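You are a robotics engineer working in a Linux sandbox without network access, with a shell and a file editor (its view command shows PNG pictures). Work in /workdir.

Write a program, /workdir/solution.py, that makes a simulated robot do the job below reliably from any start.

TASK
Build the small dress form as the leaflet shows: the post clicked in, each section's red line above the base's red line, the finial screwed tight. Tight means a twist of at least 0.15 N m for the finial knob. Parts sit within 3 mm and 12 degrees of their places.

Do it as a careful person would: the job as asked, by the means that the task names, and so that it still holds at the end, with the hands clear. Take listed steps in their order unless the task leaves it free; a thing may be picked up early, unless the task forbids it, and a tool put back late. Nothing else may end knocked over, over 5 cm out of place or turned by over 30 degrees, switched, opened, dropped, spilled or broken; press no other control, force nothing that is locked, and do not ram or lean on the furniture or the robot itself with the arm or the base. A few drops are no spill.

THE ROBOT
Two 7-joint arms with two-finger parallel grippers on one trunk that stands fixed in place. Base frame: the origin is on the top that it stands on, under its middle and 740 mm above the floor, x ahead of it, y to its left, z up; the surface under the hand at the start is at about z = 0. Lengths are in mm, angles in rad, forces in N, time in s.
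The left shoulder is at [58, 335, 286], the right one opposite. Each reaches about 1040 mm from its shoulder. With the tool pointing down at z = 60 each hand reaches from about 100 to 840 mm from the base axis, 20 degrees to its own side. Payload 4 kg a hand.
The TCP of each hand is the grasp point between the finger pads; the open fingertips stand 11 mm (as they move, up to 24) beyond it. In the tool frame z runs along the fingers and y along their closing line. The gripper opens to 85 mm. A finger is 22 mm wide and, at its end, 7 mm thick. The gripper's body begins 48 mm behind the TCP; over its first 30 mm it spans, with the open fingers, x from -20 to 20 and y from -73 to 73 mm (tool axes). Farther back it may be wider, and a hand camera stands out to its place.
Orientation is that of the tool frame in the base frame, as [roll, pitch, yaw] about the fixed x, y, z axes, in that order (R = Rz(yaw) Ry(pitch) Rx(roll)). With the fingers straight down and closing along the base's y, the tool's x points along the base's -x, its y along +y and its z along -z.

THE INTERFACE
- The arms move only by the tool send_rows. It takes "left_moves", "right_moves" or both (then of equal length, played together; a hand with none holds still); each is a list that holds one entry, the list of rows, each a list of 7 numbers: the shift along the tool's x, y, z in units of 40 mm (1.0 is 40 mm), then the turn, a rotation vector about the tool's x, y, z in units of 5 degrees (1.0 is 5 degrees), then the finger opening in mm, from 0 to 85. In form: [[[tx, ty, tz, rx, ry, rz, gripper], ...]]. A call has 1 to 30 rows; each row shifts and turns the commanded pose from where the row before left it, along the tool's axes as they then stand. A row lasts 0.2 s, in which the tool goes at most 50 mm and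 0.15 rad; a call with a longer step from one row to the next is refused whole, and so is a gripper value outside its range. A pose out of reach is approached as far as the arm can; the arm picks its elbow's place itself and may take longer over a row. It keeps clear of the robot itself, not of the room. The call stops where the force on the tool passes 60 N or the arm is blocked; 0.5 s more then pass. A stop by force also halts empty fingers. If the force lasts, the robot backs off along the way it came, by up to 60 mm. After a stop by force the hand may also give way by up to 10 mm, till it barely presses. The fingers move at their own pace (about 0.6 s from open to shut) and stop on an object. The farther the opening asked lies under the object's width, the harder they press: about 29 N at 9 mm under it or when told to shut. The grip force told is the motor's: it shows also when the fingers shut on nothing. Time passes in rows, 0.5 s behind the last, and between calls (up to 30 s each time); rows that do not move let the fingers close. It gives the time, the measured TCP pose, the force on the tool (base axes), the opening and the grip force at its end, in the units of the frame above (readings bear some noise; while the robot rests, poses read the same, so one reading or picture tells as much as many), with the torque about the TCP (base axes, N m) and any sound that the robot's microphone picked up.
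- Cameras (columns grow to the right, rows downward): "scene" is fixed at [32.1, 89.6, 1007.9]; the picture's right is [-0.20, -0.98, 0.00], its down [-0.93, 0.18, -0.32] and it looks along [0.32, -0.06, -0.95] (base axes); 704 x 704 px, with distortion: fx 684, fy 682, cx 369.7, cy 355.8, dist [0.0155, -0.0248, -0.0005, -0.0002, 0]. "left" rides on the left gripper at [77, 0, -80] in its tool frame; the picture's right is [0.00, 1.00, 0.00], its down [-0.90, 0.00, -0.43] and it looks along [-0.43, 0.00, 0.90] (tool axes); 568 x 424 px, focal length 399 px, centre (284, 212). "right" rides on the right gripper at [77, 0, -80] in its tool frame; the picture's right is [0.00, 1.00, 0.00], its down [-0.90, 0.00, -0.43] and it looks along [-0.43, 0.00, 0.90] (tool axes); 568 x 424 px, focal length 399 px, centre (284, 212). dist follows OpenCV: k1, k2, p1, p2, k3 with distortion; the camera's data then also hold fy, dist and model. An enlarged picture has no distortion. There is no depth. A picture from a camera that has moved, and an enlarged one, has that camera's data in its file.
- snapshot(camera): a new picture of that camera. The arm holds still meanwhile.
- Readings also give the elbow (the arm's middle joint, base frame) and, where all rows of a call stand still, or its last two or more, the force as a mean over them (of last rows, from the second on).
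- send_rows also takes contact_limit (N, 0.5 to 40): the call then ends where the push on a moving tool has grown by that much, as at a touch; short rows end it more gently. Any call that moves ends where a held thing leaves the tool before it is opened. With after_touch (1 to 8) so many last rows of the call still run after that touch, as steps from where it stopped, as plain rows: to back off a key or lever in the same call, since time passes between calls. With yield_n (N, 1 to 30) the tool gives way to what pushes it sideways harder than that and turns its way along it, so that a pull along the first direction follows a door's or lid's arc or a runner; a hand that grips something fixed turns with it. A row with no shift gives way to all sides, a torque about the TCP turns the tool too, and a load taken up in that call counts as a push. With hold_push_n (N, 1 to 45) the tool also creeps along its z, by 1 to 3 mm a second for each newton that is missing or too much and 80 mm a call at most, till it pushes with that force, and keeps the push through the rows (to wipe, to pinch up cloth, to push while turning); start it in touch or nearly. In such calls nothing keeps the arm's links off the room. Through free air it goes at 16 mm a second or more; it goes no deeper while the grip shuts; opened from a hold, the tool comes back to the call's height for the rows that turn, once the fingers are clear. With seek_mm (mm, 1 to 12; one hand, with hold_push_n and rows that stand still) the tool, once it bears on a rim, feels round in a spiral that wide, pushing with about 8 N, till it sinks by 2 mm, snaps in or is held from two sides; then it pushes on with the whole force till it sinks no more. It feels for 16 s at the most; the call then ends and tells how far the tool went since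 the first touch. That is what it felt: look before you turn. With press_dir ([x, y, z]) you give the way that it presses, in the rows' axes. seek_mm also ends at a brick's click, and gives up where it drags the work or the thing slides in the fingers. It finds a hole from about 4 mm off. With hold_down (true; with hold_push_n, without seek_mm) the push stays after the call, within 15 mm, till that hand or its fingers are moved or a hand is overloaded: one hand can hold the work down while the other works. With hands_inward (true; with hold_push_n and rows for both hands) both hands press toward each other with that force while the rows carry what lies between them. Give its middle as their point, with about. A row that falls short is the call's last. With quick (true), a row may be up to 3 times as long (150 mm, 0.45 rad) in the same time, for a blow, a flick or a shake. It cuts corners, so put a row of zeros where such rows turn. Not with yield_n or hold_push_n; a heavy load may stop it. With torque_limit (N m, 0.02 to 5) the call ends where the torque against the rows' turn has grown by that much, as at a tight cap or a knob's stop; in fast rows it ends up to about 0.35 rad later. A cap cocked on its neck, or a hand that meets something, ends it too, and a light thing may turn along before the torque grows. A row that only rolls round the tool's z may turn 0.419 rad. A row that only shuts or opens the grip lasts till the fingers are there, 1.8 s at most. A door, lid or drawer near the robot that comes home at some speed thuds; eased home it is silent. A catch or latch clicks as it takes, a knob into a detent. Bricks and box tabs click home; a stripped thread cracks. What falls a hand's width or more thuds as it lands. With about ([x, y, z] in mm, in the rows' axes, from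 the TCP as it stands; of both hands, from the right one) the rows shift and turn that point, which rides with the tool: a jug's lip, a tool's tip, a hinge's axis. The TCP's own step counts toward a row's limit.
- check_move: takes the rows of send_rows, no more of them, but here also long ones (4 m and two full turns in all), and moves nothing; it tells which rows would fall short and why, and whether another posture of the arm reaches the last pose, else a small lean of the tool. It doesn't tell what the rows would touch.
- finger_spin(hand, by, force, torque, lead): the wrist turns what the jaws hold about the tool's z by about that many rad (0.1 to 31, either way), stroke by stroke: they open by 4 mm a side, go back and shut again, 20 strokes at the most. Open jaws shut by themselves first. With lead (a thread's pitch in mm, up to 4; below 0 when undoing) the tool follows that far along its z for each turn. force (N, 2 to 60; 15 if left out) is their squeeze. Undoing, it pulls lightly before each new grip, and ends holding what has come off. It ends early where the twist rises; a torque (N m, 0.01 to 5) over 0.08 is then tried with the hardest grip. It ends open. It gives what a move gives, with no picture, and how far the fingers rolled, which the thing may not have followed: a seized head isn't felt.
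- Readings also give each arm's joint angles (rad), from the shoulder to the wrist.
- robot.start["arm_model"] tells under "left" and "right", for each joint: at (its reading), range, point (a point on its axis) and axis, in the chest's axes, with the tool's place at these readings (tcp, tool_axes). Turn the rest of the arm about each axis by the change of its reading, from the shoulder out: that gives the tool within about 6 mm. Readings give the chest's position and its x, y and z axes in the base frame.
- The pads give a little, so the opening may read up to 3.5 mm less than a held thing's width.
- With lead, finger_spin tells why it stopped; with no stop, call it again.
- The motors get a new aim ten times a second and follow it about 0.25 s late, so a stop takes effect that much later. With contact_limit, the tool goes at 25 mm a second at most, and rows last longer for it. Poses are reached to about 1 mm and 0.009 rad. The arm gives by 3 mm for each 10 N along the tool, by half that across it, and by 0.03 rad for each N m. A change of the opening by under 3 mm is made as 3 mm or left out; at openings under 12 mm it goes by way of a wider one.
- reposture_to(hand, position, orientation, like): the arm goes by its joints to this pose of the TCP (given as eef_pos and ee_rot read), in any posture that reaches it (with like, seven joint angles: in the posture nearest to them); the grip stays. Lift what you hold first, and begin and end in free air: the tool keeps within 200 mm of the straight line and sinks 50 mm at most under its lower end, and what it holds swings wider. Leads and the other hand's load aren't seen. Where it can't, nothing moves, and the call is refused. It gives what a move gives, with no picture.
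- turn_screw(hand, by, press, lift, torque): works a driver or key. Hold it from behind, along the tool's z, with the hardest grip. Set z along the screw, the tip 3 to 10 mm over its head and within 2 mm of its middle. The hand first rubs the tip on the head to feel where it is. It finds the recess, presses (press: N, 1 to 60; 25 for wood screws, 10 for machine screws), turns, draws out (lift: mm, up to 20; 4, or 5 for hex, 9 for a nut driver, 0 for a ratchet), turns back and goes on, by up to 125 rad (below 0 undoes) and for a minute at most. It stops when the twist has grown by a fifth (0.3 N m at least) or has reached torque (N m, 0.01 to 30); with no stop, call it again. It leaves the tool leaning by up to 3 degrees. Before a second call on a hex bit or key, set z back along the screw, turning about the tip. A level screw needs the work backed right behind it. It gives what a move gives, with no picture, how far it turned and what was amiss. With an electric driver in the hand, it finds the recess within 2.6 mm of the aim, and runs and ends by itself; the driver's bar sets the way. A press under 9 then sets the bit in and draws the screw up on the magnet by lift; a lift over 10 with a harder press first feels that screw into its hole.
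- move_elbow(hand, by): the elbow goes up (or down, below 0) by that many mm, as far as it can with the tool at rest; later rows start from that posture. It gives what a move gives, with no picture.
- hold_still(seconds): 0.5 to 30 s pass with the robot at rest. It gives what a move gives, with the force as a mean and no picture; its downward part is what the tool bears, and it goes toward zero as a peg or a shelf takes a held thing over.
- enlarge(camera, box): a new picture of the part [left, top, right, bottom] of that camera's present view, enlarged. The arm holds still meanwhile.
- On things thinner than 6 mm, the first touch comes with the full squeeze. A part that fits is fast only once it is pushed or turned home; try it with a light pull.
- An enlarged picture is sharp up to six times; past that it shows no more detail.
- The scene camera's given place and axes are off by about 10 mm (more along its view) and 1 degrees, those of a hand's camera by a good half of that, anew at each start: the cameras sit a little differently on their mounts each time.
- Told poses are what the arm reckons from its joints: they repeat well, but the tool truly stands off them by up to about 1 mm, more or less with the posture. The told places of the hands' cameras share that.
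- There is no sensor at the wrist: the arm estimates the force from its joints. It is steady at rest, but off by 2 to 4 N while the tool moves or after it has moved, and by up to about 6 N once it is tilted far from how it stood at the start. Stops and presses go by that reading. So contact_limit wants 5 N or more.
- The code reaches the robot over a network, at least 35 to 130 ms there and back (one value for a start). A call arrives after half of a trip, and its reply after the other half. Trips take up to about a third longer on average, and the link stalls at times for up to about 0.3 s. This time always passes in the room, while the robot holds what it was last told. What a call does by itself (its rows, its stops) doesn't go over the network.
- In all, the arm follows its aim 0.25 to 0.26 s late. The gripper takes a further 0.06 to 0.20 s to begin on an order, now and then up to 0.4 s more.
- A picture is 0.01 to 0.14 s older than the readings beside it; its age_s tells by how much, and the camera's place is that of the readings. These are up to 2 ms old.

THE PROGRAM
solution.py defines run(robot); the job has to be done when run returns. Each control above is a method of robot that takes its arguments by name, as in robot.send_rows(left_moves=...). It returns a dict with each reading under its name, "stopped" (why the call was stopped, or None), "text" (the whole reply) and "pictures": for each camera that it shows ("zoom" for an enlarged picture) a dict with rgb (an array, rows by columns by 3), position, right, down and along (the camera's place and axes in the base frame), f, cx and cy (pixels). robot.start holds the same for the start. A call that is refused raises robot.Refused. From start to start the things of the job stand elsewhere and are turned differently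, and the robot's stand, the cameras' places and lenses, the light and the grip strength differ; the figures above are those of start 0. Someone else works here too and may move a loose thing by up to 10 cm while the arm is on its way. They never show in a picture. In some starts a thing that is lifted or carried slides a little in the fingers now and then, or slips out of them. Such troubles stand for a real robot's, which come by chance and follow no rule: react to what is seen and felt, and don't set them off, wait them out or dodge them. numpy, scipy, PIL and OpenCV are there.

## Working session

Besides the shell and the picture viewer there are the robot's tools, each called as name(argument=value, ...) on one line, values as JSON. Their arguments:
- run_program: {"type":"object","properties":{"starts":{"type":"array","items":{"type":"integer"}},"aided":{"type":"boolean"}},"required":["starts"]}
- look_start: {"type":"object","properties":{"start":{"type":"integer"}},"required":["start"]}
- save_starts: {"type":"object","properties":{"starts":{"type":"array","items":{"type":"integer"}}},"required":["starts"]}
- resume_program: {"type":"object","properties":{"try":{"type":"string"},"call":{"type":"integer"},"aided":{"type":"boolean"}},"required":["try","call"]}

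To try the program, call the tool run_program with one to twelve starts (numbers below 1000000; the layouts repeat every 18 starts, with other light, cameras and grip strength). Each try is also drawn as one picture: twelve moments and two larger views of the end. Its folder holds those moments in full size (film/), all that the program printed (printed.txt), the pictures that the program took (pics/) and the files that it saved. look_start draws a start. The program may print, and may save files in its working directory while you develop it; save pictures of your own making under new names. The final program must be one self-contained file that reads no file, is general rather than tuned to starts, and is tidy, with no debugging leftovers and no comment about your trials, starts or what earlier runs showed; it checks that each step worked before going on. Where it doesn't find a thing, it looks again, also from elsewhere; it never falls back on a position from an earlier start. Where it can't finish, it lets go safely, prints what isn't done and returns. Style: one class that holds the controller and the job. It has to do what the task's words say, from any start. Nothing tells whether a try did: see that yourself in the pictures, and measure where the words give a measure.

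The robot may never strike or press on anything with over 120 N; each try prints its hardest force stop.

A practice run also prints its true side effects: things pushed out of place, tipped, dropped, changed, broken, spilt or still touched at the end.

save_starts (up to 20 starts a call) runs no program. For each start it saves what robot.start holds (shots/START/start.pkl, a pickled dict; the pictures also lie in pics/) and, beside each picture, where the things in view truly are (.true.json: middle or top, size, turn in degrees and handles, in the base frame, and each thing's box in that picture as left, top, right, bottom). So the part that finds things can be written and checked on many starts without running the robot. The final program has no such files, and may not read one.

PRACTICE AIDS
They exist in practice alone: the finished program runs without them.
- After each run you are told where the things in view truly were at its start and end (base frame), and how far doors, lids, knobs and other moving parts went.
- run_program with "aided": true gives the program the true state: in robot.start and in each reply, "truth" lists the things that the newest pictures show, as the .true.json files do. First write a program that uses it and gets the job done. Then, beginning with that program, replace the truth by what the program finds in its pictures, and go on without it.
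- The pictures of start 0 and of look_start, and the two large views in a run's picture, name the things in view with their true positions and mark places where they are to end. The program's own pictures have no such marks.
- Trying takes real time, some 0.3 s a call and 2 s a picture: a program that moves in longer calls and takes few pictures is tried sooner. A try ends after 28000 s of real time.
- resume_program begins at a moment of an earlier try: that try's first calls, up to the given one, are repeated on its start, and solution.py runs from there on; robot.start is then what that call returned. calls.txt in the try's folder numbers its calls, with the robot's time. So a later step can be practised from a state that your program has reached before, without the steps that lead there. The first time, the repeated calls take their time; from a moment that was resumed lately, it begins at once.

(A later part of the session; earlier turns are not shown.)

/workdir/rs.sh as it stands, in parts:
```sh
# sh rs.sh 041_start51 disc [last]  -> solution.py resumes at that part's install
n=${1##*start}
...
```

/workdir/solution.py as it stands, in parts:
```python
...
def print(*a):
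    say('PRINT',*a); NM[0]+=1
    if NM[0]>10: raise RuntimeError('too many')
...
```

```bash
cd /workdir; sed -n 800,1230p v/final.py
```

```text
        cost, q = np.full(size, np.inf), np.zeros((*size, 7))
        if clear.any():
            cost[clear], q[clear] = self.reach(hand, tree, routes[clear], caution)
        return cost + 2 * (np.maximum(12 - gap[..., None], 0) / 12) ** 2, q

    # Motion

    def assume(self, hand, pose):
        """Takes the tool to be at a pose, unless the reading, which is noisy, clearly says otherwise."""
        gap = untwist(inv(pose) @ self.reading(hand))
        agrees = norm(gap[:3]) < 3.5 and norm(gap[3:]) < 0.03
        self.aim[hand] = pose if agrees else self.reading(hand)
        return agrees

    def note(self, reply):
        """Takes in a reply, and notices the post's click and when the held part has gone from the fingers."""
        self.state = reply
        self.clicked |= "snap" in reply["text"]
        for hand in HANDS:
            self.assume(hand, self.aim[hand])
        held = self.held
        if held and (reply[held.hand + "_width"] < 0.4 * held.width or reply[held.hand + "_finger_force"] < 0.8
                     or "left the tool" in reply["text"]):
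            self.last_seen, self.held = self.carried(), None
            raise Mishap("it slipped out of the fingers")
        return reply

    def send(self, hand, rows, **options):
        return self.note(self.robot.send_rows(**{hand + "_moves": [rows]}, **options))

    def rest(self, hand, rows=1, **options):
        return self.send(hand, [[0, 0, 0, 0, 0, 0, self.opening[hand]]] * rows, **options)

    def jaws(self, hand, opening):
        self.opening[hand] = float(opening)
        return self.rest(hand)[hand + "_width"]

    def glide(self, hand, goal, stride=30.0, **options):
        """Moves the tool in a straight line; tells whether it got there."""
        start = self.aim[hand]
        way = untwist(inv(start) @ goal)
        count = int(np.ceil(max(norm(way[:3]) / stride, 250 * norm(way[3:]) / stride, 1)))
        rows = [[*(turn(-way[3:] * i / count) @ way[:3] / count / 40), *np.degrees(way[3:]) / count / 5,
                 self.opening[hand]] for i in range(count)]
        for i in range(0, count, 30):
            if self.send(hand, np.array(rows[i:i + 30]).tolist(), **options)["stopped"]:
                done = untwist(inv(start) @ self.reading(hand))[:3] @ way[:3] / max(way[:3] @ way[:3], 1)
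                self.assume(hand, start @ twist(way * done))
                return False
        return self.assume(hand, goal)

    def laden(self, hand):
        return self.held is not None and self.held.hand == hand

    def load_balls(self, hand):
        balls = hand_balls(round(self.state[hand + "_width"]))
        if self.laden(hand):
            load = part_balls(self.held.name)
            balls = np.vstack([balls, np.column_stack([carry(self.held.pose, load[:, :3]), load[:, 3]])])
        return balls

    def waypoints(self, hand, ends):
        """Random postures: beside and over the ends of a way, along the tool's line between them, and far afield."""
        (low, high), rng = self.links[hand]["range"].T, self.chance
        tools, picks = self.chain(hand, ends)[0], rng.integers(1, len(ends), 300)
        shares, scatter = rng.random((300, 2)), np.linspace(0.1, 1.1, 300)[:, None]
        guesses = ends[0] + shares[:, :1] * (ends[picks] - ends[0])
        guesses = rng.normal(guesses, scatter ** 2).clip(low + 0.1, high - 0.1)
        between = self.chain(hand, guesses)[0]
        between[:, :3, 3] = (tools[0, :3, 3] + shares[:, [0, 0, 1]] * (tools[picks] - tools[0])[:, :3, 3]
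                             + rng.uniform((-80, -80, 0), (80, 80, 100), (300, 3)) * scatter)
        aims = np.vstack([*(lift(height) @ tools for height in (40, 100, 170, 260)), tools @ lift(-80), between])
        near, fits = self.solve(hand, np.vstack([*[ends] * 5, guesses]), aims, 8)
        far = rng.normal(ends[picks] / 2 + ends[0] / 2, scatter).clip(low + 0.1, high - 0.1)
        return np.vstack([*self.trail[hand][-16:], near[fits & ((low + 0.1 < near) & (near < high - 0.1)).all(1)], far])

    def find_way(self, hand, goals, costs, margin):
        """Picks a goal posture and those to pass on the way, so that arm, hand and load stay clear by the margin.

        It searches a random roadmap for the cheapest way and tests only the links that such a way uses; a barred link
        makes those like it dearer. With a load, a short and low way is the cheaper one.
        """
        tree, balls, ends = self.obstacles(hand), self.load_balls(hand), np.vstack([self.joints(hand), goals])

        def gap(q):
            tools = self.chain(hand, q)[0]
            ground = (carry(tools, balls[:, :3])[..., 2] - balls[:, 3]).min(1) - BOARD
            return np.min([self.hand_gap(tree, tools, balls), self.arm_gap(hand, tree, q), ground], 0)

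        @functools.cache
        def barred(a, b, stride):
            q = np.linspace(nodes[a], nodes[b], 3 + int(np.abs(nodes[b] - nodes[a]).sum() / stride))
            need = np.min([np.minimum(margin, room[i] - 3 + 12 * np.abs(q - nodes[i]).sum(1)) for i in (a, b)], 0)
            return (gap(q) <= need).any()

        nodes = np.vstack([ends, self.waypoints(hand, ends)])
        room = gap(nodes)
        keep = (room > margin * 0.6) | (np.arange(len(nodes)) < len(ends))
        nodes, room = nodes[keep], room[keep]
        apart = np.abs(nodes - nodes[:, None]).sum(2) ** 2
        lengths = 1 + apart / 4
        if self.laden(hand):
            tools, points, axes = self.chain(hand, nodes)
            runs = 400 * (nodes - nodes[:, None]) @ leverage(tools, points, axes)[..., :3]
            risks = norm(runs, axis=2) * np.maximum(tools[:, 2, 3, None] + runs[..., 2] / 4, 60)
            lengths += (risks + risks.T) / 5000
        for _ in range(1000):
            distances, before = dijkstra(lengths, indices=0, return_predecessors=True)
            way = [1 + np.argmin(costs + distances[1:len(ends)] / 10)]
            if before[way[0]] < 0:
                break
            while way[0]:
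                way.insert(0, before[way[0]])
            link = next((link for stride in (0.4, 0.06) for link in zip(way, way[1:]) if barred(*link, stride)), None)
            if link is None:
                return way[-1] - 1, list(nodes[way])
            lengths += 2 * np.outer(np.exp(-apart[link[0]] / 16), np.exp(-apart[link[1]] / 2))
            lengths[link] = np.inf
        return None, None

    def swing(self, hand, a, b, goal=None):
        """Goes from posture `a` to `b`, in parts so short that the tool keeps a tame course; gently with a load."""
        tools, (bulge, stride) = self.chain(hand, np.linspace(a, b, 9))[0], (6, 0.5) if self.laden(hand) else (70, 1.7)
        places = tools[:, :3, 3]
        tame = (norm(places - np.linspace(places[0], places[-1], 9), axis=1).max() < bulge
                and places[:, 2].min() > places[[0, -1], 2].min() - 25 and np.abs(b - a).max() < stride)
        pose = tools[-1] if goal is None else goal
        if tame:
            if self.laden(hand) and self.glide(hand, pose, 20) and np.abs(self.joints(hand) - b).max() < 0.15:
                return True
            try:
                reply = self.robot.reposture_to(hand=hand, position=pose[:3, 3].tolist(), like=b.tolist(),
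                                                orientation=Rotation.from_matrix(pose[:3, :3]).as_euler("xyz").tolist())
                self.aim[hand] = pose
                return not self.note(reply)["stopped"] and np.abs(self.joints(hand) - b).max() < 0.6
            except self.robot.Refused:
                if np.abs(b - a).max() < 0.3:
                    return False
        return self.swing(hand, a, (a + b) / 2) and self.swing(hand, (a + b) / 2, b, goal)

    def travel(self, hand, goals, cost, q):
        """Takes the tool through free air to the cheapest goal that it can get to, and tells which, or None."""
        order = []
        for i, k in zip(*np.unravel_index(np.argsort(cost, None)[:np.isfinite(cost).sum()], cost.shape)):
            if len(order) < 48 and all(np.abs(q[i, k] - q[other]).sum() > 0.5 for other in order):
                order.append((i, k))
        for count, margin in ((12, 25), (48, 25), (48, 15), (48, 15)):
            some = tuple(np.transpose(order[:count]))
            best, way = self.find_way(hand, q[some], cost[some], margin) if order else (None, None)
            if way is not None:
                i = order.pop(best)[0]
                self.trail[hand] += way
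                if all(self.swing(hand, a, b, goals[i] if b is way[-1] else None) for a, b in zip(way, way[1:])):
                    return i
        return None

    def rate_poses(self, hand, goals):
        routes = np.array(goals)[None, :, None]
        (cost,), (q,) = self.rate(hand, self.obstacles(hand), routes, [[self.state[hand + "_width"]]])
        return cost, q

    def go_to_any(self, hand, goals, costs=0.0):
        cost, q = self.rate_poses(hand, goals)
        return self.travel(hand, goals, cost + np.reshape(costs, (-1, 1)), q) is not None

    def picture(self, hand, point=None, radius=None):
        """A picture by the hand's camera, enlarged round `point` if one is given."""
        if point is None:
            shot = self.robot.snapshot(camera=hand)["pictures"][hand]
        else:
            x, y, z = carry(inv(self.aim[hand] @ LENS @ self.mounts[hand]), point)
            size = np.array([284.0, 212.0])
            half = size * np.clip(399 * radius / max(z, 1) / 212, 1 / 6, 1)
            middle = np.clip(size + 399 * np.array([x, y]) / max(z, 1), half, 2 * size - half)
            box = np.round([*(middle - half), *(middle + half)]).astype(int).tolist()
            shot = self.robot.enlarge(camera=hand, box=box)["pictures"]["zoom"]
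        axes = Rotation.from_matrix(np.column_stack([shot["right"], shot["down"], shot["along"]])).as_matrix()
        told = frame(axes, shot["position"])
        self.aim[hand] = told @ inv(LENS)
        return SimpleNamespace(rgb=shot["rgb"], f=shot["f"], centre=np.array([shot["cx"], shot["cy"]]) - 0.5, cache={},
                               camera=told @ self.mounts[hand], tool=self.aim[hand], width=self.state[hand + "_width"])

    # Looking

    def view(self, point, yaw, lean, distance):
        """The tool pose from which the camera looks at a point."""
        tool = leaning(yaw, lean)
        camera = tool @ LENS
        return frame(tool[:3, :3], point - camera[:3, 2] * distance - camera[:3, 3])

    def face(self, hand, point, yaw, lean, distance):
        """Aims the camera at a point, from about the direction given."""
        ways = np.array(list(itertools.product((0, -20, 20, -45, 45, -75, 75), (0, -10, 10))))
        goals = [self.view(point, yaw + more, lean + up, distance) for more, up in ways]
        return self.go_to_any(hand, goals, np.abs(ways) @ (0.04, 0.1))

    def park(self, hand):
        if abs(self.aim[hand][1, 3]) < 440 or self.aim[hand][2, 3] < 400:
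            self.go_to_any(hand, [leaning(-yaw * SIDE[hand], 0, (250, 470 * SIDE[hand], 430)) for yaw in (0, 60, 120)])

    def look(self, hand, point=None, radius=None):
        """A picture with the material of each pixel."""
        shot = self.picture(hand, point, radius)
        if hand not in self.table:
            self.table[hand] = table_colour(shot)
        shot.labels = np.where(unmasked(shot), materials(shot, self.table[hand]), UNSEEN)
        shot.labels[[0, -1]] = shot.labels[:, [0, -1]] = UNSEEN
        return shot

    def map_room(self, shots):
        """Places the leaflet, which leans back from its lower edge, and the walls round it; tells whether it shows."""
        sheets = []
        for shot in shots:
            areas = ndimage.label(ndimage.binary_opening(np.isin(shot.labels, (PAPER, STEEL)), np.ones((7, 7))))[0]
            white = np.bincount(areas.ravel(), (shot.labels == PAPER).ravel()) > 1500
            paper = rays(shot, np.argwhere(white[areas] & (areas > 0))[:, ::-1], 0)
            paper = paper[(paper[:, 0] > 280) & (np.abs(paper[:, 1]) < 420)]
            if len(paper) > 1000:
                turned = {angle: carry(spun(-angle), paper) for angle in range(-12, 13)}
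                edges = {angle: points[points[:, 0] < np.percentile(points[:, 0], 0.2) + 15]
                         for angle, points in turned.items()}
                angle = max(edges, key=lambda angle: len(edges[angle]))
                x, y, _ = edges[angle].T
                corner = (np.percentile(x, 10) - 4, y.min() - 8, 0)
                sheets.append(carry(spun(angle), sheet_points(corner, (0, np.ptp(y) + 16, 0), (135, 0, 265), 10)))
        if not sheets:
            return False
        leaflet = np.vstack(sheets)
        far_wall = sheet_points((leaflet[:, 0].mean() + 120, -900, 0), (0, 1800, 0), (0, 0, 1000), 20)
        side_wall = sheet_points((-100, min(leaflet[:, 1].min() - 400, -600), 0), (1000, 0, 0), (0, 0, 1000), 20)
        self.room = np.vstack([leaflet, far_wall, side_wall])
        return True

    def map_ground(self, shots):
        """Adds what the pictures show of the boards and of the cloth that lies about."""
        cells = np.dstack([*(np.indices(GRID_SHAPE) * CELL + GRID[:, None, None]), np.full(GRID_SHAPE, 5.0)])
        for shot in shots:
            self.sightings += [labels_at(shot, cells) == material for material in (TABLE, WOOD)]
        unknown = self.sightings.sum(0) == 0
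        nearest = ndimage.distance_transform_edt(unknown, return_distances=False, return_indices=True)
        board = ndimage.binary_opening((self.sightings[1] > self.sightings[0])[tuple(nearest)], np.ones((9, 9)))
        self.floor = BOARD * ndimage.binary_dilation(board, np.ones((5, 5)))
        space = np.array([cells[::5, ::5] + UP * height for height in (5, 35, 65, 95)])
        seen = np.array([labels_at(shot, space) for shot in shots])
        cloth = (seen == BLUE).any(0) & np.isin(seen, (BLUE, STEEL, BLACK, UNSEEN)).all(0)
        cloth = ndimage.binary_opening(cloth & ((seen != UNSEEN).sum(0) > 1), np.ones((1, 3, 3)))
        self.room = np.vstack([self.room, space[np.logical_and.accumulate(cloth)]])

    def loose(self):
        return [name for name in ORDER if name not in self.built]

    def covers(self, name):
        """The other parts of the form, which may hide some of this one, in its own frame."""
        return [(other, inv(self.poses[name]) @ self.poses[other]) for other in ("base", *self.built) if other != name]

    def place(self, name, pose):
        """Notes where a part is. The base stands level, and what is built on it goes along."""
        if name == "base":
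            pose = frame(at=pose[:3, 3] * [1, 1, 0]) @ spun(np.degrees(np.arctan2(pose[1, 0], pose[0, 0])))
            self.poses.update({other: pose @ relative for other, relative in self.covers(name)})
        self.poses[name] = pose

    def calibrate(self, hand):
        """Finds how the camera sits on the hand, from views of the base all round; tells whether they agree."""
        middle, views = carry(self.poses["base"], 20 * UP), []
        for yaw, lean, distance in ((150, 25, 400), *((yaw, 0, 270) for yaw in (150, 90, 30, -30)), (-60, -20, 300)):
            if self.face(hand, middle, -SIDE[hand] * yaw, lean, distance):
                shot = self.picture(hand, middle, 100)
                pose, score = fit("base", self.poses["base"], [shot], (15, 15, 15, 2, 2, 5), (16, 10, 6, 3, 2, 1.2, 1))
                if score > 0.42:
                    views.append((shot.tool @ LENS, inv(shot.camera) @ pose @ lift(20)))
        if len(views) < 4:
            return False

        def misses(x):
            base = inv(frame(turn(UP * x[8]) @ self.poses["base"][:3, :3], (x[6], x[7], 20)))
            gaps = np.array([untwist(base @ told @ twist(x[:6]) @ seen) for told, seen in views])
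            return np.concatenate([(gaps * [1, 1, 0.5, 50, 50, 100]).ravel(), x[:6] * np.repeat([0.05, 25], 3)])

        answer = least_squares(misses, [0] * 6 + [*middle[:2], 0], loss="soft_l1", f_scale=0.5)
        self.mounts[hand] = twist(answer.x[:6])
        self.place("base", frame(turn(UP * answer.x[8]) @ self.poses["base"][:3, :3], (*answer.x[6:8], 0)))
        return np.sort(np.abs(answer.fun[:-6]).reshape(-1, 6).max(1))[-2] < 2.5

    def survey(self, middle, yaw, names):
        """Looks at the table round `middle` from above and from two sides, and tells which of the parts it finds."""
        hand = HANDS[int(middle[1] < 0)]
        self.park(OTHER[hand])
        if not self.face(hand, np.array([*middle[:2], 0.0]), yaw, 25, 620):
            return []
        self.jaws(hand, 85)
        wide = [self.look(hand)]
        tree, marks = self.obstacles(hand, *(ORDER if "base" in names else self.loose()), "base"), []
        for kind in ([name for name in kind if name in names] for kind in KINDS):
            for name in kind:
                for place in places(name, wide[0], tree, len(kind) + 1):
                    if all(mark.kind != kind or norm(mark.place - place) > SHAPES[name].span for mark in marks):
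                        radius = 1.1 * SHAPES[name].span + 22
                        shots = [self.look(hand, place, radius)]
                        marks.append(SimpleNamespace(kind=kind, place=place, radius=radius, shots=shots))
        if marks and (self.built or "base" not in names):
            for side in (90 * SIDE[hand], -90 * SIDE[hand]):
                if self.face(hand, np.mean([mark.place for mark in marks], 0), side, -10, 480):
                    wide.append(self.look(hand))
                    for mark in marks:
                        if labels_at(wide[-1], mark.place) != UNSEEN:
                            mark.shots.append(self.look(hand, mark.place, mark.radius))
            self.map_ground(wide)
        covers = self.covers("base") if "base" in names else []
        results, found = [], {}
        for mark in marks:
            for tumbled in (False, True)[:1 + bool(self.built)]:
                tried = [(*recognise(name, mark.place, mark.shots, covers, tumbled), name) for name in mark.kind]
                results += tried
                if max(score for score, _, _ in tried) > 0.5:
                    break
        for score, pose, name in sorted(results, key=lambda result: -result[0]):
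            at = carry(pose, SHAPES[name].middle)
            if (score > (0.3 if name == "post" else 0.42) and name not in found and at[2] < 75
                    and all(norm(at - other) > 20 for other in found.values())):
                found[name] = at
                self.place(name, bedded(name, pose))
        return list(found)

    def search(self, wanted, near=None):
        """Looks over the table, first round `near`, until it has seen the wanted parts; tells whether it has."""
        wanted = set(wanted)
        half = ((310, 240, 0), (260, 380, -60), (400, 330, 0), (270, 60, -90), (300, 520, 0), (140, 160, -120))
        stations = [((x, side * y), side * yaw) for side in (1, -1) for x, y, yaw in half]
        if near is not None:
            near = np.clip(near[:2], (260, -420), (420, 420))
            stations.sort(key=lambda station: norm(near - station[0]))
            stations = [(near, 0), (near, -90 * np.sign(near[1])), *stations]
        for middle, yaw in stations:
            names = [name for kind in KINDS if wanted & set(kind) for name in kind if name not in self.built]
            wanted -= set(self.survey(middle, yaw, names))
            if not wanted:
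                return True
        return False

    def get_bearings(self):
        """Maps the room, finds the base, calibrates both cameras on it and finds the other parts."""
        for hand in HANDS:
            self.glide(hand, lift(max(0, 420 - self.aim[hand][2, 3])) @ self.aim[hand])
        self.room = np.vstack([sheet_points((570, -900, 0), (0, 1800, 0), (0, 0, 1000), 20),
                               sheet_points((0, -900, 280), (0, 1800, 0), (600, 0, 0), 20)])
        for ahead, aside in ((330, 200), (400, 80), (400, 320)):
            shots = []
            for hand in HANDS:
                self.park(OTHER[hand])
                self.face(hand, np.array([ahead, aside * SIDE[hand], 0]), 0, 25, 620)
                shots.append(self.look(hand))
            if self.map_room(shots):
                break
        else:
            raise Unfinished("the leaflet is nowhere to be seen")
        if not self.search(["base"], np.array([300, -10])):
            raise Unfinished("the base is nowhere to be seen")
        for hand in HANDS[::-1]:
            self.park(OTHER[hand])
            if not self.calibrate(hand):
                self.search(["base"], self.poses["base"][:3, 3])
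                self.calibrate(hand)
        for hand, shot in zip(HANDS, shots):
            shot.camera = shot.camera @ self.mounts[hand]
        self.map_room(shots)
        found = self.survey((310, 240), 0, SECTIONS) + self.survey((310, -240), 0, ("post", "disc", "finial"))
        if set(ORDER) - set(found):
            self.search(set(ORDER) - set(found), np.array([260, 380 if set(SECTIONS) - set(found) else -380]))
        if "post" in self.poses:
            cradle = carry(self.poses["post"], list(itertools.product((-14, 0, 14), [0], (35, 122, 200))))
            self.room = np.vstack([self.room, cradle[cradle[:, 2] > 22], cradle[cradle[:, 2] > 22] - 10 * UP])

    def close_up(self, hand, name, pose):
        shape = SHAPES[name]
        return self.picture(hand, carry(pose, shape.middle), 1.15 * shape.span + 8)

    def stereo(self, hand, point, radius):
        """Two pictures of a place, from either side of where the hand stands."""
        start, shots = self.aim[hand], []
        for side in (-20, 20):
            self.glide(hand, start @ frame(at=(0, side, 0)), 14)
            shots.append(self.picture(hand, point, radius))
        return shots

    def watch(self, hand, point, radius):
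        """Two pictures of a place, from directions far apart that neither the other arm nor its fingers block."""
        ways = np.array(list(itertools.product(range(0, 360, 20), (-40, -25), (320, 430), (0, 90, 180, 270))))
        goals = np.array([self.view(point, *way[:3]) @ LENS @ spun(way[3]) @ inv(LENS) for way in ways])
        eyes = (goals @ LENS)[:, :3, 3]
        gaps = cKDTree(self.arm_points(OTHER[hand])).query(np.linspace(point, eyes, 25)[5:])[0].min(0)
        bearings, sights, first, shots = unit(eyes[:, :2] - point[:2]), unit(eyes - point), None, []
        blind = np.maximum(45 - gaps, 0) / 5 + ways[:, 2] / 100
        if self.held:
            blind += 20 * np.maximum(np.abs(sights @ self.aim[self.held.hand][:3, 1]) - 0.55, 0)
        alike = 12 * (bearings @ bearings.T) ** 4 + np.interp(sights @ sights.T, (0.8, 0.97, 0.98), (0, 30, 1000))
        for _ in range(2):
            cost, q = self.rate_poses(hand, goals)
            cost += blind[:, None]
            pairing = alike[first] if shots else (alike + cost.min(1)).min(1)
            first = self.travel(hand, goals, cost + pairing[:, None], q)
            if first is None:
                raise Mishap("there is no view of it")
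            shots.append(self.look(hand, point, radius))
        return shots

    def measure(self, name, pose, shots, doubt, covers=()):
        """Fits a part's pose to pictures, starting `doubt` mm or so from it."""
        swing = min(15, 70 * doubt / SHAPES[name].span)
        reaches = [reach for reach in (12, 8, 5, 3, 2, 1.5, 1, 1) if reach <= 2 * doubt]
        return fit(name, pose, shots, (doubt, doubt, doubt, swing, swing, 1.5 * doubt), reaches, covers)

    # Planning

    def seat(self, name):
        """Where a part sits in the finished form."""
        stack = sum(SHAPES[part].height for part in ORDER[1:ORDER.index(name)])
        return self.poses["base"] @ lift(SOCKET_FLOOR + COLLAR * (name != "post") + stack)

    def entry(self, name):
        """How far over its seat a part is clear of what it goes into or onto."""
        return (SOCKET_RIM if name == "post" else SOCKET_FLOOR + SHAPES["post"].height) - self.seat(name)[2, 3]

    def rate_grips(self, hand, name, choice, places, rise, taking, caution=0):
        """Costs and postures for each grip at each place, to take the part up there or to put it down."""
        routes = np.array([[[lift(rise) @ tool, lift(rise / 2) @ tool, tool, tool @ lift(-BACK_OFF)]
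                            for tool in places @ grip.pose] for grip in choice])
        return self.rate(hand, self.obstacles(hand, name), routes[:, :, ::-1] if taking else routes,
                         [(grip.width, grip.gape) for grip in choice], caution)

    def crossing(self, hand, tools):
```

```bash
cd /workdir; sed -n 1230,1690p v/final.py
```

```text
    def crossing(self, hand, tools):
        """What it costs that the wrist stands on the other arm's side, from where that arm has to watch."""
        return 8 * np.maximum(SIDE[hand] * tools[:, 1, 2] - 0.2, 0)

    def free_places(self, name, near):
        """For some free spots, the nearest first: the poses in which a part may be let go there, and which fit."""
        shape, tree = SHAPES[name], self.obstacles("left", name)
        size = int(2 * (shape.radii.max() + 10) / CELL)
        flat = ndimage.maximum_filter(self.floor, size) == ndimage.minimum_filter(self.floor, size)
        cells = np.argwhere((flat & (self.sightings.sum(0) > 0))[::8, ::8]) * 8
        spots = np.column_stack([cells * CELL + GRID, self.floor[tuple(cells.T)]])
        spots = spots[(np.abs(spots[:, :2] - (340, 0)) < (180, 450)).all(1)]
        spots = spots[tree.query(spots + 20 * UP)[0] > np.clip(shape.span + 25, 50, 80)]
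        chosen = []
        for spot in spots[np.argsort(norm(spots - near, axis=1))]:
            if len(chosen) < 10 and all(norm(spot - other[:3, 3]) > 100 for other in chosen):
                chosen.append(frame(at=spot))
        places = np.reshape(chosen, (-1, 1, 4, 4)) @ layings(name)[0]
        return places, self.hand_gap(tree, lift(6) @ places, part_balls(name)) > 10

    def plan(self, name, choice, shunned):
        """The next leg for a part, if any: hand, grip, and where to set it down for a new grip (None: onto the form).

        It weighs all chains of grips and resting places, and rates a grip at a spot once the best chain uses it.
        """
        pose, (lying, states, risks, tilted) = self.poses[name], layings(name)
        holds, (places, fits) = list(itertools.product(HANDS, range(len(choice)))), self.free_places(name, pose[:3, 3])
        effort = np.array([2 + choice[i].cost + 2 * shunned.count((hand, i)) for hand, i in holds])
        take, put = (np.hstack([self.rate_grips(hand, name, choice, place @ SYMMETRY[name], *manner)[0].min((1, 2))
                                for hand in HANDS])
                     for place, *manner in ((pose, 60, True), (self.seat(name), self.entry(name) + HOVER, False, 3)))
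        put[[choice[i].pose[2, 2] > (-0.99 if name == "finial" else 0) for _, i in holds]] = np.inf
        put += [self.crossing(hand, self.seat(name) @ SYMMETRY[name] @ choice[i].pose).min() for hand, i in holds]
        low = np.array([[(carry(lying @ grip.pose, balls[:, :3])[..., 2] - balls[:, 3]).min(1) < 1
                         for balls in (hand_balls(round(grip.width)), hand_balls(round(grip.gape)))]
                        for grip in choice]).any(1)
        table = np.where(np.tile(low, (2, 1))[:, None] | ~fits | self.begun(name, pose), np.inf, 0)
        unrated = np.ones((*table.shape[:2], 1))
        firsts, detours = np.unique(states, return_index=True)[1], norm((places - pose)[..., :3, 3], axis=2) / 400
        for attempt in range(400):
            laying = table + unrated * (0.6 + attempt / 50)
            lifting, finish = np.where(tilted, np.inf, laying), put + effort
            for _ in range(3):
                by_state = np.minimum.reduceat((lifting + finish[:, None, None]).min(0), firsts, axis=1)
                onward = by_state[:, states] + risks + detours
                finish = np.minimum(put, (laying + onward).min((1, 2), initial=np.inf)) + effort
            first = hold = np.argmin(take + finish)
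            if np.isinf(take[first] + finish[first]):
                break
            stops, links = [], []
            while finish[hold] < put[hold] + effort[hold]:
                spot, k = np.unravel_index(np.argmin(laying[hold] + onward), onward.shape)
                links.append((hold, spot))
                hold = np.argmin(lifting[:, spot, states == states[k]].min(1) + finish)
                links.append((hold, spot))
                stops.append(places[spot, k])
            links = [link for link in links if unrated[link]]
            if not links:
                return *holds[first], stops[0] if stops else None
            for hold, spot in links:
                (hand, i), some = holds[hold], np.isfinite(table[hold, spot])
                if unrated[hold, spot]:
                    (cost,), _ = self.rate_grips(hand, name, [choice[i]], places[spot, some], 60, False, 3)
                    table[hold, spot, some] = cost.min(1)
                unrated[hold, spot] = 0
        return None

    # Handling

    def nudge(self, hand, goal, stride, limit):
        """Glides on through a passing rise of force, but not against a lasting one; tells whether it got there."""
        if self.glide(hand, goal, stride, contact_limit=limit):
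            return True
        self.glide(hand, frame(at=3 * unit(self.aim[hand][:3, 3] - goal[:3, 3])) @ self.aim[hand], 3)
        return self.glide(hand, goal, stride, contact_limit=limit)

    def approach(self, hand, name, grip, pose):
        """Puts the open fingers round a part, looking at it again on the way in; tells its pose."""
        shape, covers = SHAPES[name], self.covers(name) if self.begun(name, pose) else []
        shots = self.stereo(hand, carry(pose, shape.middle), 1.15 * shape.span + 12)
        for back, doubt in ((30, 4), (0, 2), (0, 1.5)):
            pose, score = self.measure(name, pose, shots, doubt, covers)
            if score < 0.3 or norm(carry(pose, shape.middle) - carry(self.poses[name], shape.middle)) > 12:
                raise Mishap("it is no longer where it was")
            if back and not self.glide(hand, pose @ grip.pose @ lift(-BACK_OFF), 14):
                raise Mishap("it is out of reach")
            goal = pose @ grip.pose @ lift(-back)
            if not self.nudge(hand, goal, 5, 10):
                if back or norm((self.aim[hand] - goal)[:3, 3]) > 5:
                    raise Mishap("something is in the fingers' way")
                self.glide(hand, self.aim[hand] @ lift(-3), 3)
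                return lift(2) @ pose
            if doubt > 1.5:
                shots.append(self.close_up(hand, name, pose))
                if self.measure(name, pose, shots[-1:], 2, covers)[1] < 0.25:
                    raise Mishap("it is no longer where it was")
        return pose

    def take(self, hand, name, grip, target, rise):
        """Goes to a part, in a posture from which the way to the target is short, and closes the fingers on it."""
        poses = self.poses[name] @ SYMMETRY[name]
        (cost,), (q,) = self.rate_grips(hand, name, [grip], poses, 60, True)
        strain, later = self.rate_grips(hand, name, [grip], target @ SYMMETRY[name], rise, False)
        cost += (strain.ravel() + 0.5 * np.abs(q[:, :, None] - later.reshape(-1, 7)).sum(3)).min(2)
        self.busy = hand
        self.jaws(hand, grip.gape)
        way = self.travel(hand, poses @ grip.pose @ lift(-BACK_OFF), cost, q)
        if way is None:
            raise Mishap("the way to it is barred")
        pose = self.approach(hand, name, grip, poses[way])
        width = self.jaws(hand, 0)
        if name == "post" and abs(width + grip.width - 2 * sum(BAR[:2])) < 3:
            pose = pose @ spun(90)
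        elif not -4 < grip.width - width < min(9, grip.width / 3):
            raise Mishap("the fingers did not close on it")
        if name in SECTIONS:
            self.jaws(hand, width - EASE)
        self.held = SimpleNamespace(hand=hand, name=name, grip=grip, width=width, origin=pose,
                                    pose=inv(self.aim[hand]) @ pose)
        del self.poses[name]

    def carried(self):
        return self.aim[self.held.hand] @ self.held.pose

    def hold_in(self, shots):
        """Measures how the held part sits between the pads, where it may have slid or swung."""
        held, tool = self.held, self.aim[self.held.hand]
        tips = [spun(angle) @ frame(at=(0, held.width / 2 + 3, tip_reach(held.width))) for angle in (0, 180)]

        def slid(x, z, angle):
            start = frame(at=(x, 0, z)) @ spun(angle, (0, 1, 0)) @ held.pose
            return self.measure(held.name, tool @ start, shots, 4, [("finger", inv(start) @ tip) for tip in tips])

        pose, score = slid(0, 0, 0)
        if score < 0.7:
            fits = [slid(x, z, angle) for x, z in ((0, 0), (-8, 0), (8, 0), (0, 8), (0, -8)) for angle in (-12, 0, 12)]
            pose, score = max([(pose, score + 0.03), *fits], key=lambda result: result[1])
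        if score < 0.22:
            raise Mishap("it does not sit in the fingers as it should")
        held.pose = inv(tool) @ pose

    def check_hold(self):
        """Looks at the held part with the same hand's camera, which tells the larger slides if enough of it shows."""
        shots = [self.close_up(self.held.hand, self.held.name, self.carried())]
        if 0 < self.measure(self.held.name, self.carried(), shots, 2)[1] < 0.4:
            self.hold_in(shots)

    def hoist(self, least=0):
        """Raises the held part by at least so much, and off the form if it is on it."""
        held = self.held
        rise = max(least, self.at_form(held.name, self.carried(), 25) * (self.entry(held.name) + HOVER - self.height()))
        self.glide(held.hand, lift(rise) @ self.aim[held.hand], 10)

    def bring(self, places, rise, costs=0.0):
        """Carries the held part to `rise` over the easiest of the places, and tells which that is."""
        held = self.held
        grip = SimpleNamespace(pose=inv(held.pose), width=held.grip.width, gape=held.grip.gape)
        for spare, caution in ((1.5, 0), (8, -2)):
            raised = lift(spare) @ places
            (cost,), (q,) = self.rate_grips(held.hand, held.name, [grip], raised, rise - spare, False, caution)
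            way = self.travel(held.hand, lift(rise) @ places @ grip.pose, cost + np.reshape(costs, (-1, 1)), q)
            if way is not None:
                return places[way]
        raise Mishap("the way on is barred")

    def steer(self, pose, stride, limit):
        """Moves the held part straight to a pose; tells whether it got there without touching."""
        return self.nudge(self.held.hand, pose @ inv(self.held.pose), stride, limit)

    def release(self, pose):
        """Lets go of the held part, which is taken to be in this pose."""
        held = self.held
        self.poses[held.name], self.held = pose, None
        self.withdraw(held.hand, held.grip.gape)

    def withdraw(self, hand, gape):
        """Opens the fingers and takes them off what is near: straight back, or also upward where that is clearer."""
        self.jaws(hand, gape)
        ways = np.array([(BACK_OFF, 0), (BACK_OFF, 30), (50, 0), (50, 50), (30, 90), (0, 180)])
        ends = np.array([lift(up) @ self.aim[hand] @ lift(-back) for back, up in ways])
        gaps = self.hand_gap(self.obstacles(hand), np.linspace(self.aim[hand], ends, 12), hand_balls(round(gape)))
        best = np.argmax(np.minimum(gaps[-1], 10) + 2 * np.minimum(gaps.min(0), 0) - np.arange(len(ways)))
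        if gaps[0, best] < 60 and gaps[-1, best] > min(gaps[0, best], 0):
            self.glide(hand, ends[best], 12)

    def set_down(self, place):
        """Lowers the held part onto a place on the table or a board, and lets go."""
        if self.steer(lift(5) @ place, 5, 8):
            self.steer(lift(-5) @ place, 0.8, 5)
        self.release(place)

    def put_back(self):
        """Sets the held part down on a free spot, upright if it can be, or else where it came from."""
        held = self.held
        self.park(OTHER[held.hand])
        self.hoist()
        with contextlib.suppress(Mishap):
            self.check_hold()
        places, fits = (values[:5] for values in self.free_places(held.name, self.carried()[:3, 3]))
        places = np.vstack([[held.origin], places[fits]])
        back = np.inf if self.begun(held.name, held.origin) else 0
        costs = np.hstack([back, (2 * fits + layings(held.name)[2])[fits]])
        steep = (places @ inv(held.pose))[:, 2, 2] < -0.1
        self.set_down(self.bring(places[steep], 60, costs[steep]))

    def shove(self, name):
        """Pushes a part that lies where no hand can grip it toward open ground, with the shut fingers."""
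        pose, tree = self.poses[name], self.obstacles("left", name)
        skin, routes, costs = carry(pose, SHAPES[name].skin), [], []
        middle, low = skin.mean(0), skin[:, 2].min()
        for heading in ROUND[::2, :3, 0]:
            push, behind = frame(at=70 * heading), middle + heading * (((skin - middle) @ heading).min() - 20)
            ends = [frame(at=distance * heading + 6 * UP) @ pose for distance in (20, 50)]
            room = np.minimum(self.hand_gap(tree, np.array(ends), part_balls(name)), 80).sum()
            cost = norm(ends[1][:2, 3] - (340, 0)) / 40 - room / 10 + 3 * self.chance.random()
            for height, yaw, lean in itertools.product((4, 9, 18), range(0, 360, 45), (0, 30)):
                if height < np.ptp(skin[:, 2]):
                    tool = leaning(yaw, lean, (*behind[:2], low + height)) @ lift(-tip_reach(0))
                    routes.append([tool @ lift(-BACK_OFF), tool, push @ tool, push @ tool @ lift(-BACK_OFF)])
                    costs.append(cost + height / 10)
        routes = np.array(routes)
        costs = np.where(self.hand_gap(cKDTree(skin), routes[:, 1], hand_balls(0)) > 1, costs, np.inf)
        rated = {hand: self.rate(hand, self.obstacles(hand, name), routes[None], [[0]]) for hand in HANDS}
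        self.busy = hand = min(HANDS, key=lambda hand: (rated[hand][0][0] + costs[:, None]).min())
        self.jaws(hand, 0)
        way = self.travel(hand, routes[:, 0], rated[hand][0][0] + costs[:, None], rated[hand][1][0])
        if way is not None:
            if self.nudge(hand, routes[way, 1], 5, 8):
                self.nudge(hand, routes[way, 2], 4, 8)
            self.glide(hand, self.aim[hand] @ lift(-BACK_OFF), 12)

    # The steps of the leaflet

    def height(self):
        """How far the held part is over its seat."""
        return (self.carried() - self.seat(self.held.name))[2, 3]

    def lower(self, height, stride, limit):
        """Moves the held part straight down to a height over its seat; tells whether it is there."""
        if self.height() > height:
            self.steer(lift(height - self.height()) @ self.carried(), stride, limit)
        return self.height() < height + 1

    def press(self, force, **options):
        """Pushes the held part straight down."""
        hand = self.held.hand
        self.rest(hand, 3, hold_push_n=force, press_dir=(-self.aim[hand][2, :3]).tolist(), **options)
        self.aim[hand] = frame(self.aim[hand][:3, :3], self.state[hand + "_eef_pos"])

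    def seek(self, force):
        """Feels round for the way in; tells whether the part is still in line, as a small one may swing in the grip."""
        self.press(force, seek_mm=3)
        if self.held.name in KINDS[-1]:
            self.check_hold()
        return self.begun(self.held.name, self.carried())

    def watch_foot(self, hand, name, pose):
        shape = SHAPES[name]
        return self.watch(hand, carry(pose, UP * min(shape.height / 4, 15)), min(2.4 * shape.span, 75))

    def follow_form(self, anchor, shots):
        """Corrects the form's place by pictures of its base or its post; tells whether it stands about where it did."""
        pose = self.poses[anchor]
        slack = (4, 4, 1, 0.05, 0.05, 0.3)
        found, score = fit(anchor, pose, shots, slack, (8, 5, 3, 2, 1.5, 1, 1), self.covers(anchor))
        if score > 0.35:
            self.place("base", found @ inv(pose) @ self.poses["base"])
        return score > 0.35

    def line_up(self, turned):
        """Brings the held part to just over its entry, by what the free hand's camera shows of it and of the form."""
        held = self.held
        anchor, entry = "base" if held.name == "post" else "post", self.entry(held.name)
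        for _ in range(3):
            shots = self.watch_foot(OTHER[held.hand], held.name, lift(-10) @ self.carried())
            if not self.follow_form(anchor, shots):
                raise Mishap(f"the {anchor} is no longer where it was")
            self.hold_in(shots)
            goal = lift(entry + HOVER) @ self.seat(held.name) @ turned
            near = shift(held.name, self.carried(), goal) < 7
            self.park(OTHER[held.hand])
            self.steer(goal, 5, 10)
            if near:
                return self.lower(entry + 3, 3, 8)
        raise Mishap("it cannot be lined up")

    def click_post(self):
        """Feels the held post into the base and pushes until it clicks; tells whether it did."""
        self.clicked = False
        if not self.lower(6, 1.5, 7):
            self.seek(15)
        for force in (30, 42):
            if self.height() < 10 and not self.clicked:
                self.press(force)
        return self.clicked

    def thread(self):
        """Lowers the held part over the post until it rests on its seat; tells whether it did."""
        hand, engaged = self.held.hand, max(2, self.entry(self.held.name) - STUD - 4)
        for _ in range(4):
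            if self.lower(engaged, 1.5, 6) and self.lower(5, 4, 12):
                self.glide(hand, lift(-3 - self.height()) @ self.aim[hand], 1, contact_limit=7)
                return True
            if not self.seek(8):
                break
        return False

    def spin(self, hand, by, torque):
        reply = self.note(self.robot.finger_spin(hand=hand, by=by, force=15, lead=1.0, torque=torque))
        return "rose to the torque" in reply["text"]

    def screw(self):
        """Sets the held finial on the stud and turns it until it is tight; tells whether it found the stud."""
        held = self.held
        self.lower(2, 0.7, 5)
        if self.height() > 8.5 and not (self.seek(8) and self.height() < 8.5):
            return False
        self.held = None
        self.tight = any(self.spin(held.hand, 25, 0.21) for _ in range(5))
        self.spin(held.hand, 3, 0.3)
        return True

    def mount(self):
        """Puts the held part on the form and lets go of it."""
        held = self.held
        step = {"post": self.click_post, "finial": self.screw}.get(held.name, self.thread)
        hover = self.entry(held.name) + HOVER
        if not (self.begun(held.name, held.origin) and step()):
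            self.hoist(60)
            self.check_hold()
            seats = self.seat(held.name) @ SYMMETRY[held.name]
            turned = inv(seats[0]) @ self.bring(seats, hover, self.crossing(held.hand, seats @ inv(held.pose)))
            for _ in range(3):
                self.line_up(turned)
                if step():
                    break
                self.hoist()
            else:
                raise Mishap("it does not go into its place")
        self.held = held
        self.release(self.seat(held.name))

    def at_form(self, name, pose, distance):
        return norm((pose - self.seat(name))[:2, 3]) < distance

    def begun(self, name, pose):
        """Whether a part in this pose is on the form, however loosely."""
        return self.at_form(name, pose, 8) and pose[2, 2] > 0.9 and (pose - self.seat(name))[2, 3] > -5

    def done(self, name):
        off = inv(self.seat(name)) @ self.poses[name]
        return (self.begun(name, self.poses[name]) and off[2, 3] < 3 and (name not in SECTIONS or off[0, 0] > 0.985)
                and {"post": self.clicked, "finial": self.tight}.get(name, True))

    def locate(self, name):
        """Looks for a part that was last at the form, on its seat or caught on the stud; tells whether it is there."""
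        self.park(self.busy)
        self.last_seen = self.poses.pop(name, self.last_seen)
        for height in (0, self.entry(name) - STUD)[:self.at_form(name, self.last_seen, 200) * (1 + (name in SECTIONS))]:
            self.poses[name] = start = lift(height) @ self.seat(name)
            shots = self.watch_foot(OTHER[self.busy], name, start)
            for guess in (start, lift(5) @ start, *(start @ spun(angle) for angle in (-20, 20) if height)):
                pose, score = self.measure(name, guess, shots, 4, self.covers(name))
                if (score > (0.33 if name in SECTIONS else 0.48) and self.begun(name, pose)
                        and (name == "post" or score > 0.6 or coloured(name, pose, shots))):
                    self.poses[name] = pose
                    return True
            del self.poses[name]
        return False

    def recover(self, name):
        """Empties the hand, gets it clear, and finds the base and the part anew."""
        if self.held:
            self.put_back()
        else:
            self.withdraw(self.busy, self.opening[self.busy] or 45)
        self.park(OTHER[self.busy])
        middle = carry(self.poses["base"], 20 * UP)
        if not (self.follow_form("base", self.watch(self.busy, middle, 90)) or self.search(["base"], middle)):
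            raise Mishap("the base is nowhere to be seen")
        if not (self.locate(name) or self.search([name], self.last_seen[:3, 3])):
            raise Mishap("it is nowhere to be seen")

    def advance(self, name, shunned):
        """Takes a part one leg on: onto the form, or to a place on the table where it gets a new grip."""
        for hand in HANDS:
            self.park(hand)
        for spare in (24 if name in SECTIONS else 18, 9):
            leg = self.plan(name, grips(name, spare), shunned)
            if leg:
                break
        else:
            if not self.begun(name, self.poses[name]):
                self.shove(name)
            raise Mishap("no hand can grip it where it lies")
        hand, choice, place = leg
        shunned.append((hand, choice))
        if place is None:
            self.take(hand, name, grips(name, spare)[choice], self.seat(name), self.entry(name) + HOVER)
            self.mount()
            if not self.locate(name):
                raise Mishap("it is not seen on the form")
            return
        self.take(hand, name, grips(name, spare)[choice], place, 60)
        self.hoist(60)
        self.check_hold()
        place = self.bring(place @ SYMMETRY[name], 60)
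        self.check_hold()
        self.set_down(place)
        shunned.pop()
        if place[2, 2] < 0.99 and not self.search([name], place[:3, 3]):
            raise Mishap("it is nowhere to be seen")

    def install(self, name):
        """Works at a part until it is seen to be in its place."""
        self.current, shunned, mishaps, astray = name, [], [], name not in self.poses
        for _ in range(40):
            try:
                if astray:
                    self.recover(name)
                else:
                    self.advance(name, shunned)
                astray = False
            except (Mishap, self.robot.Refused) as mishap:
                mishaps.append(str(mishap))
                if mishaps.count(mishaps[-1]) > 7:
                    raise Unfinished(f"{name}: {mishap}") from None
                print(f"{name}: {mishap}; trying again")
                astray = True
            if not astray and self.done(name):
                self.poses[name] = self.seat(name)
                self.built.append(name)
                return
        raise Unfinished(f"the {name} would not go on")

    def let_go(self):
        """Frees the hand that holds a part: on a free spot, or else on whatever lies right under it."""
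        with contextlib.suppress(Mishap, self.robot.Refused):
            self.put_back()
        if self.held:
            with contextlib.suppress(Mishap):
                self.steer(lift(-self.carried()[2, 3] - 50) @ self.carried(), 4, 6)
                self.release(self.carried())

    def build(self):
        """Does the job, or as much of it as can be done, and leaves the hands empty and clear."""
        try:
            self.get_bearings()
            for name in ORDER:
                self.install(name)
            print("The dress form is built.")
        except Exception as error:
            print(f"Stopped ({error}). Not in place: {', '.join(self.loose())}.")
            if self.held:
                self.let_go()
        for hand in HANDS:
            self.park(hand)


def run(robot):
    DressFormBuilder(robot).build()
```

```bash
cd /workdir; python3 - <<'E'
import re
t=''.join(open(f).read() for f in 'a_geo.py b_vis.py c_arm.py d_look.py e_job.py z_run.py'.split())
t=re.sub(r'\n{4,}','\n\n\n',t)
open('solution.py','w').write(t)
E
cat > fin.sh <<'E'
python3 - <<'P'
import re
t=''.join(open(f).read() for f in 'a_geo.py b_vis.py c_arm.py d_look.py e_job.py z_run.py'.split())
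open('solution.py','w').write(re.sub(r'\n{4,}','\n\n\n',t))
P
python3 lint.py solution.py
E
sh fin.sh; python3 -c "import solution; print('ok')"; wc -l solution.py; grep -n "open(\|imwrite\|truth\|\.save\|pickle" solution.py; mkdir -p bak51; cp solution.py a_geo.py b_vis.py c_arm.py d_look.py e_job.py z_run.py bak51/
```

```text
unused method __init__
unused run
1690 lines; widths Counter({110: 135, 100: 104, 120: 10})
ok
1689 solution.py
```

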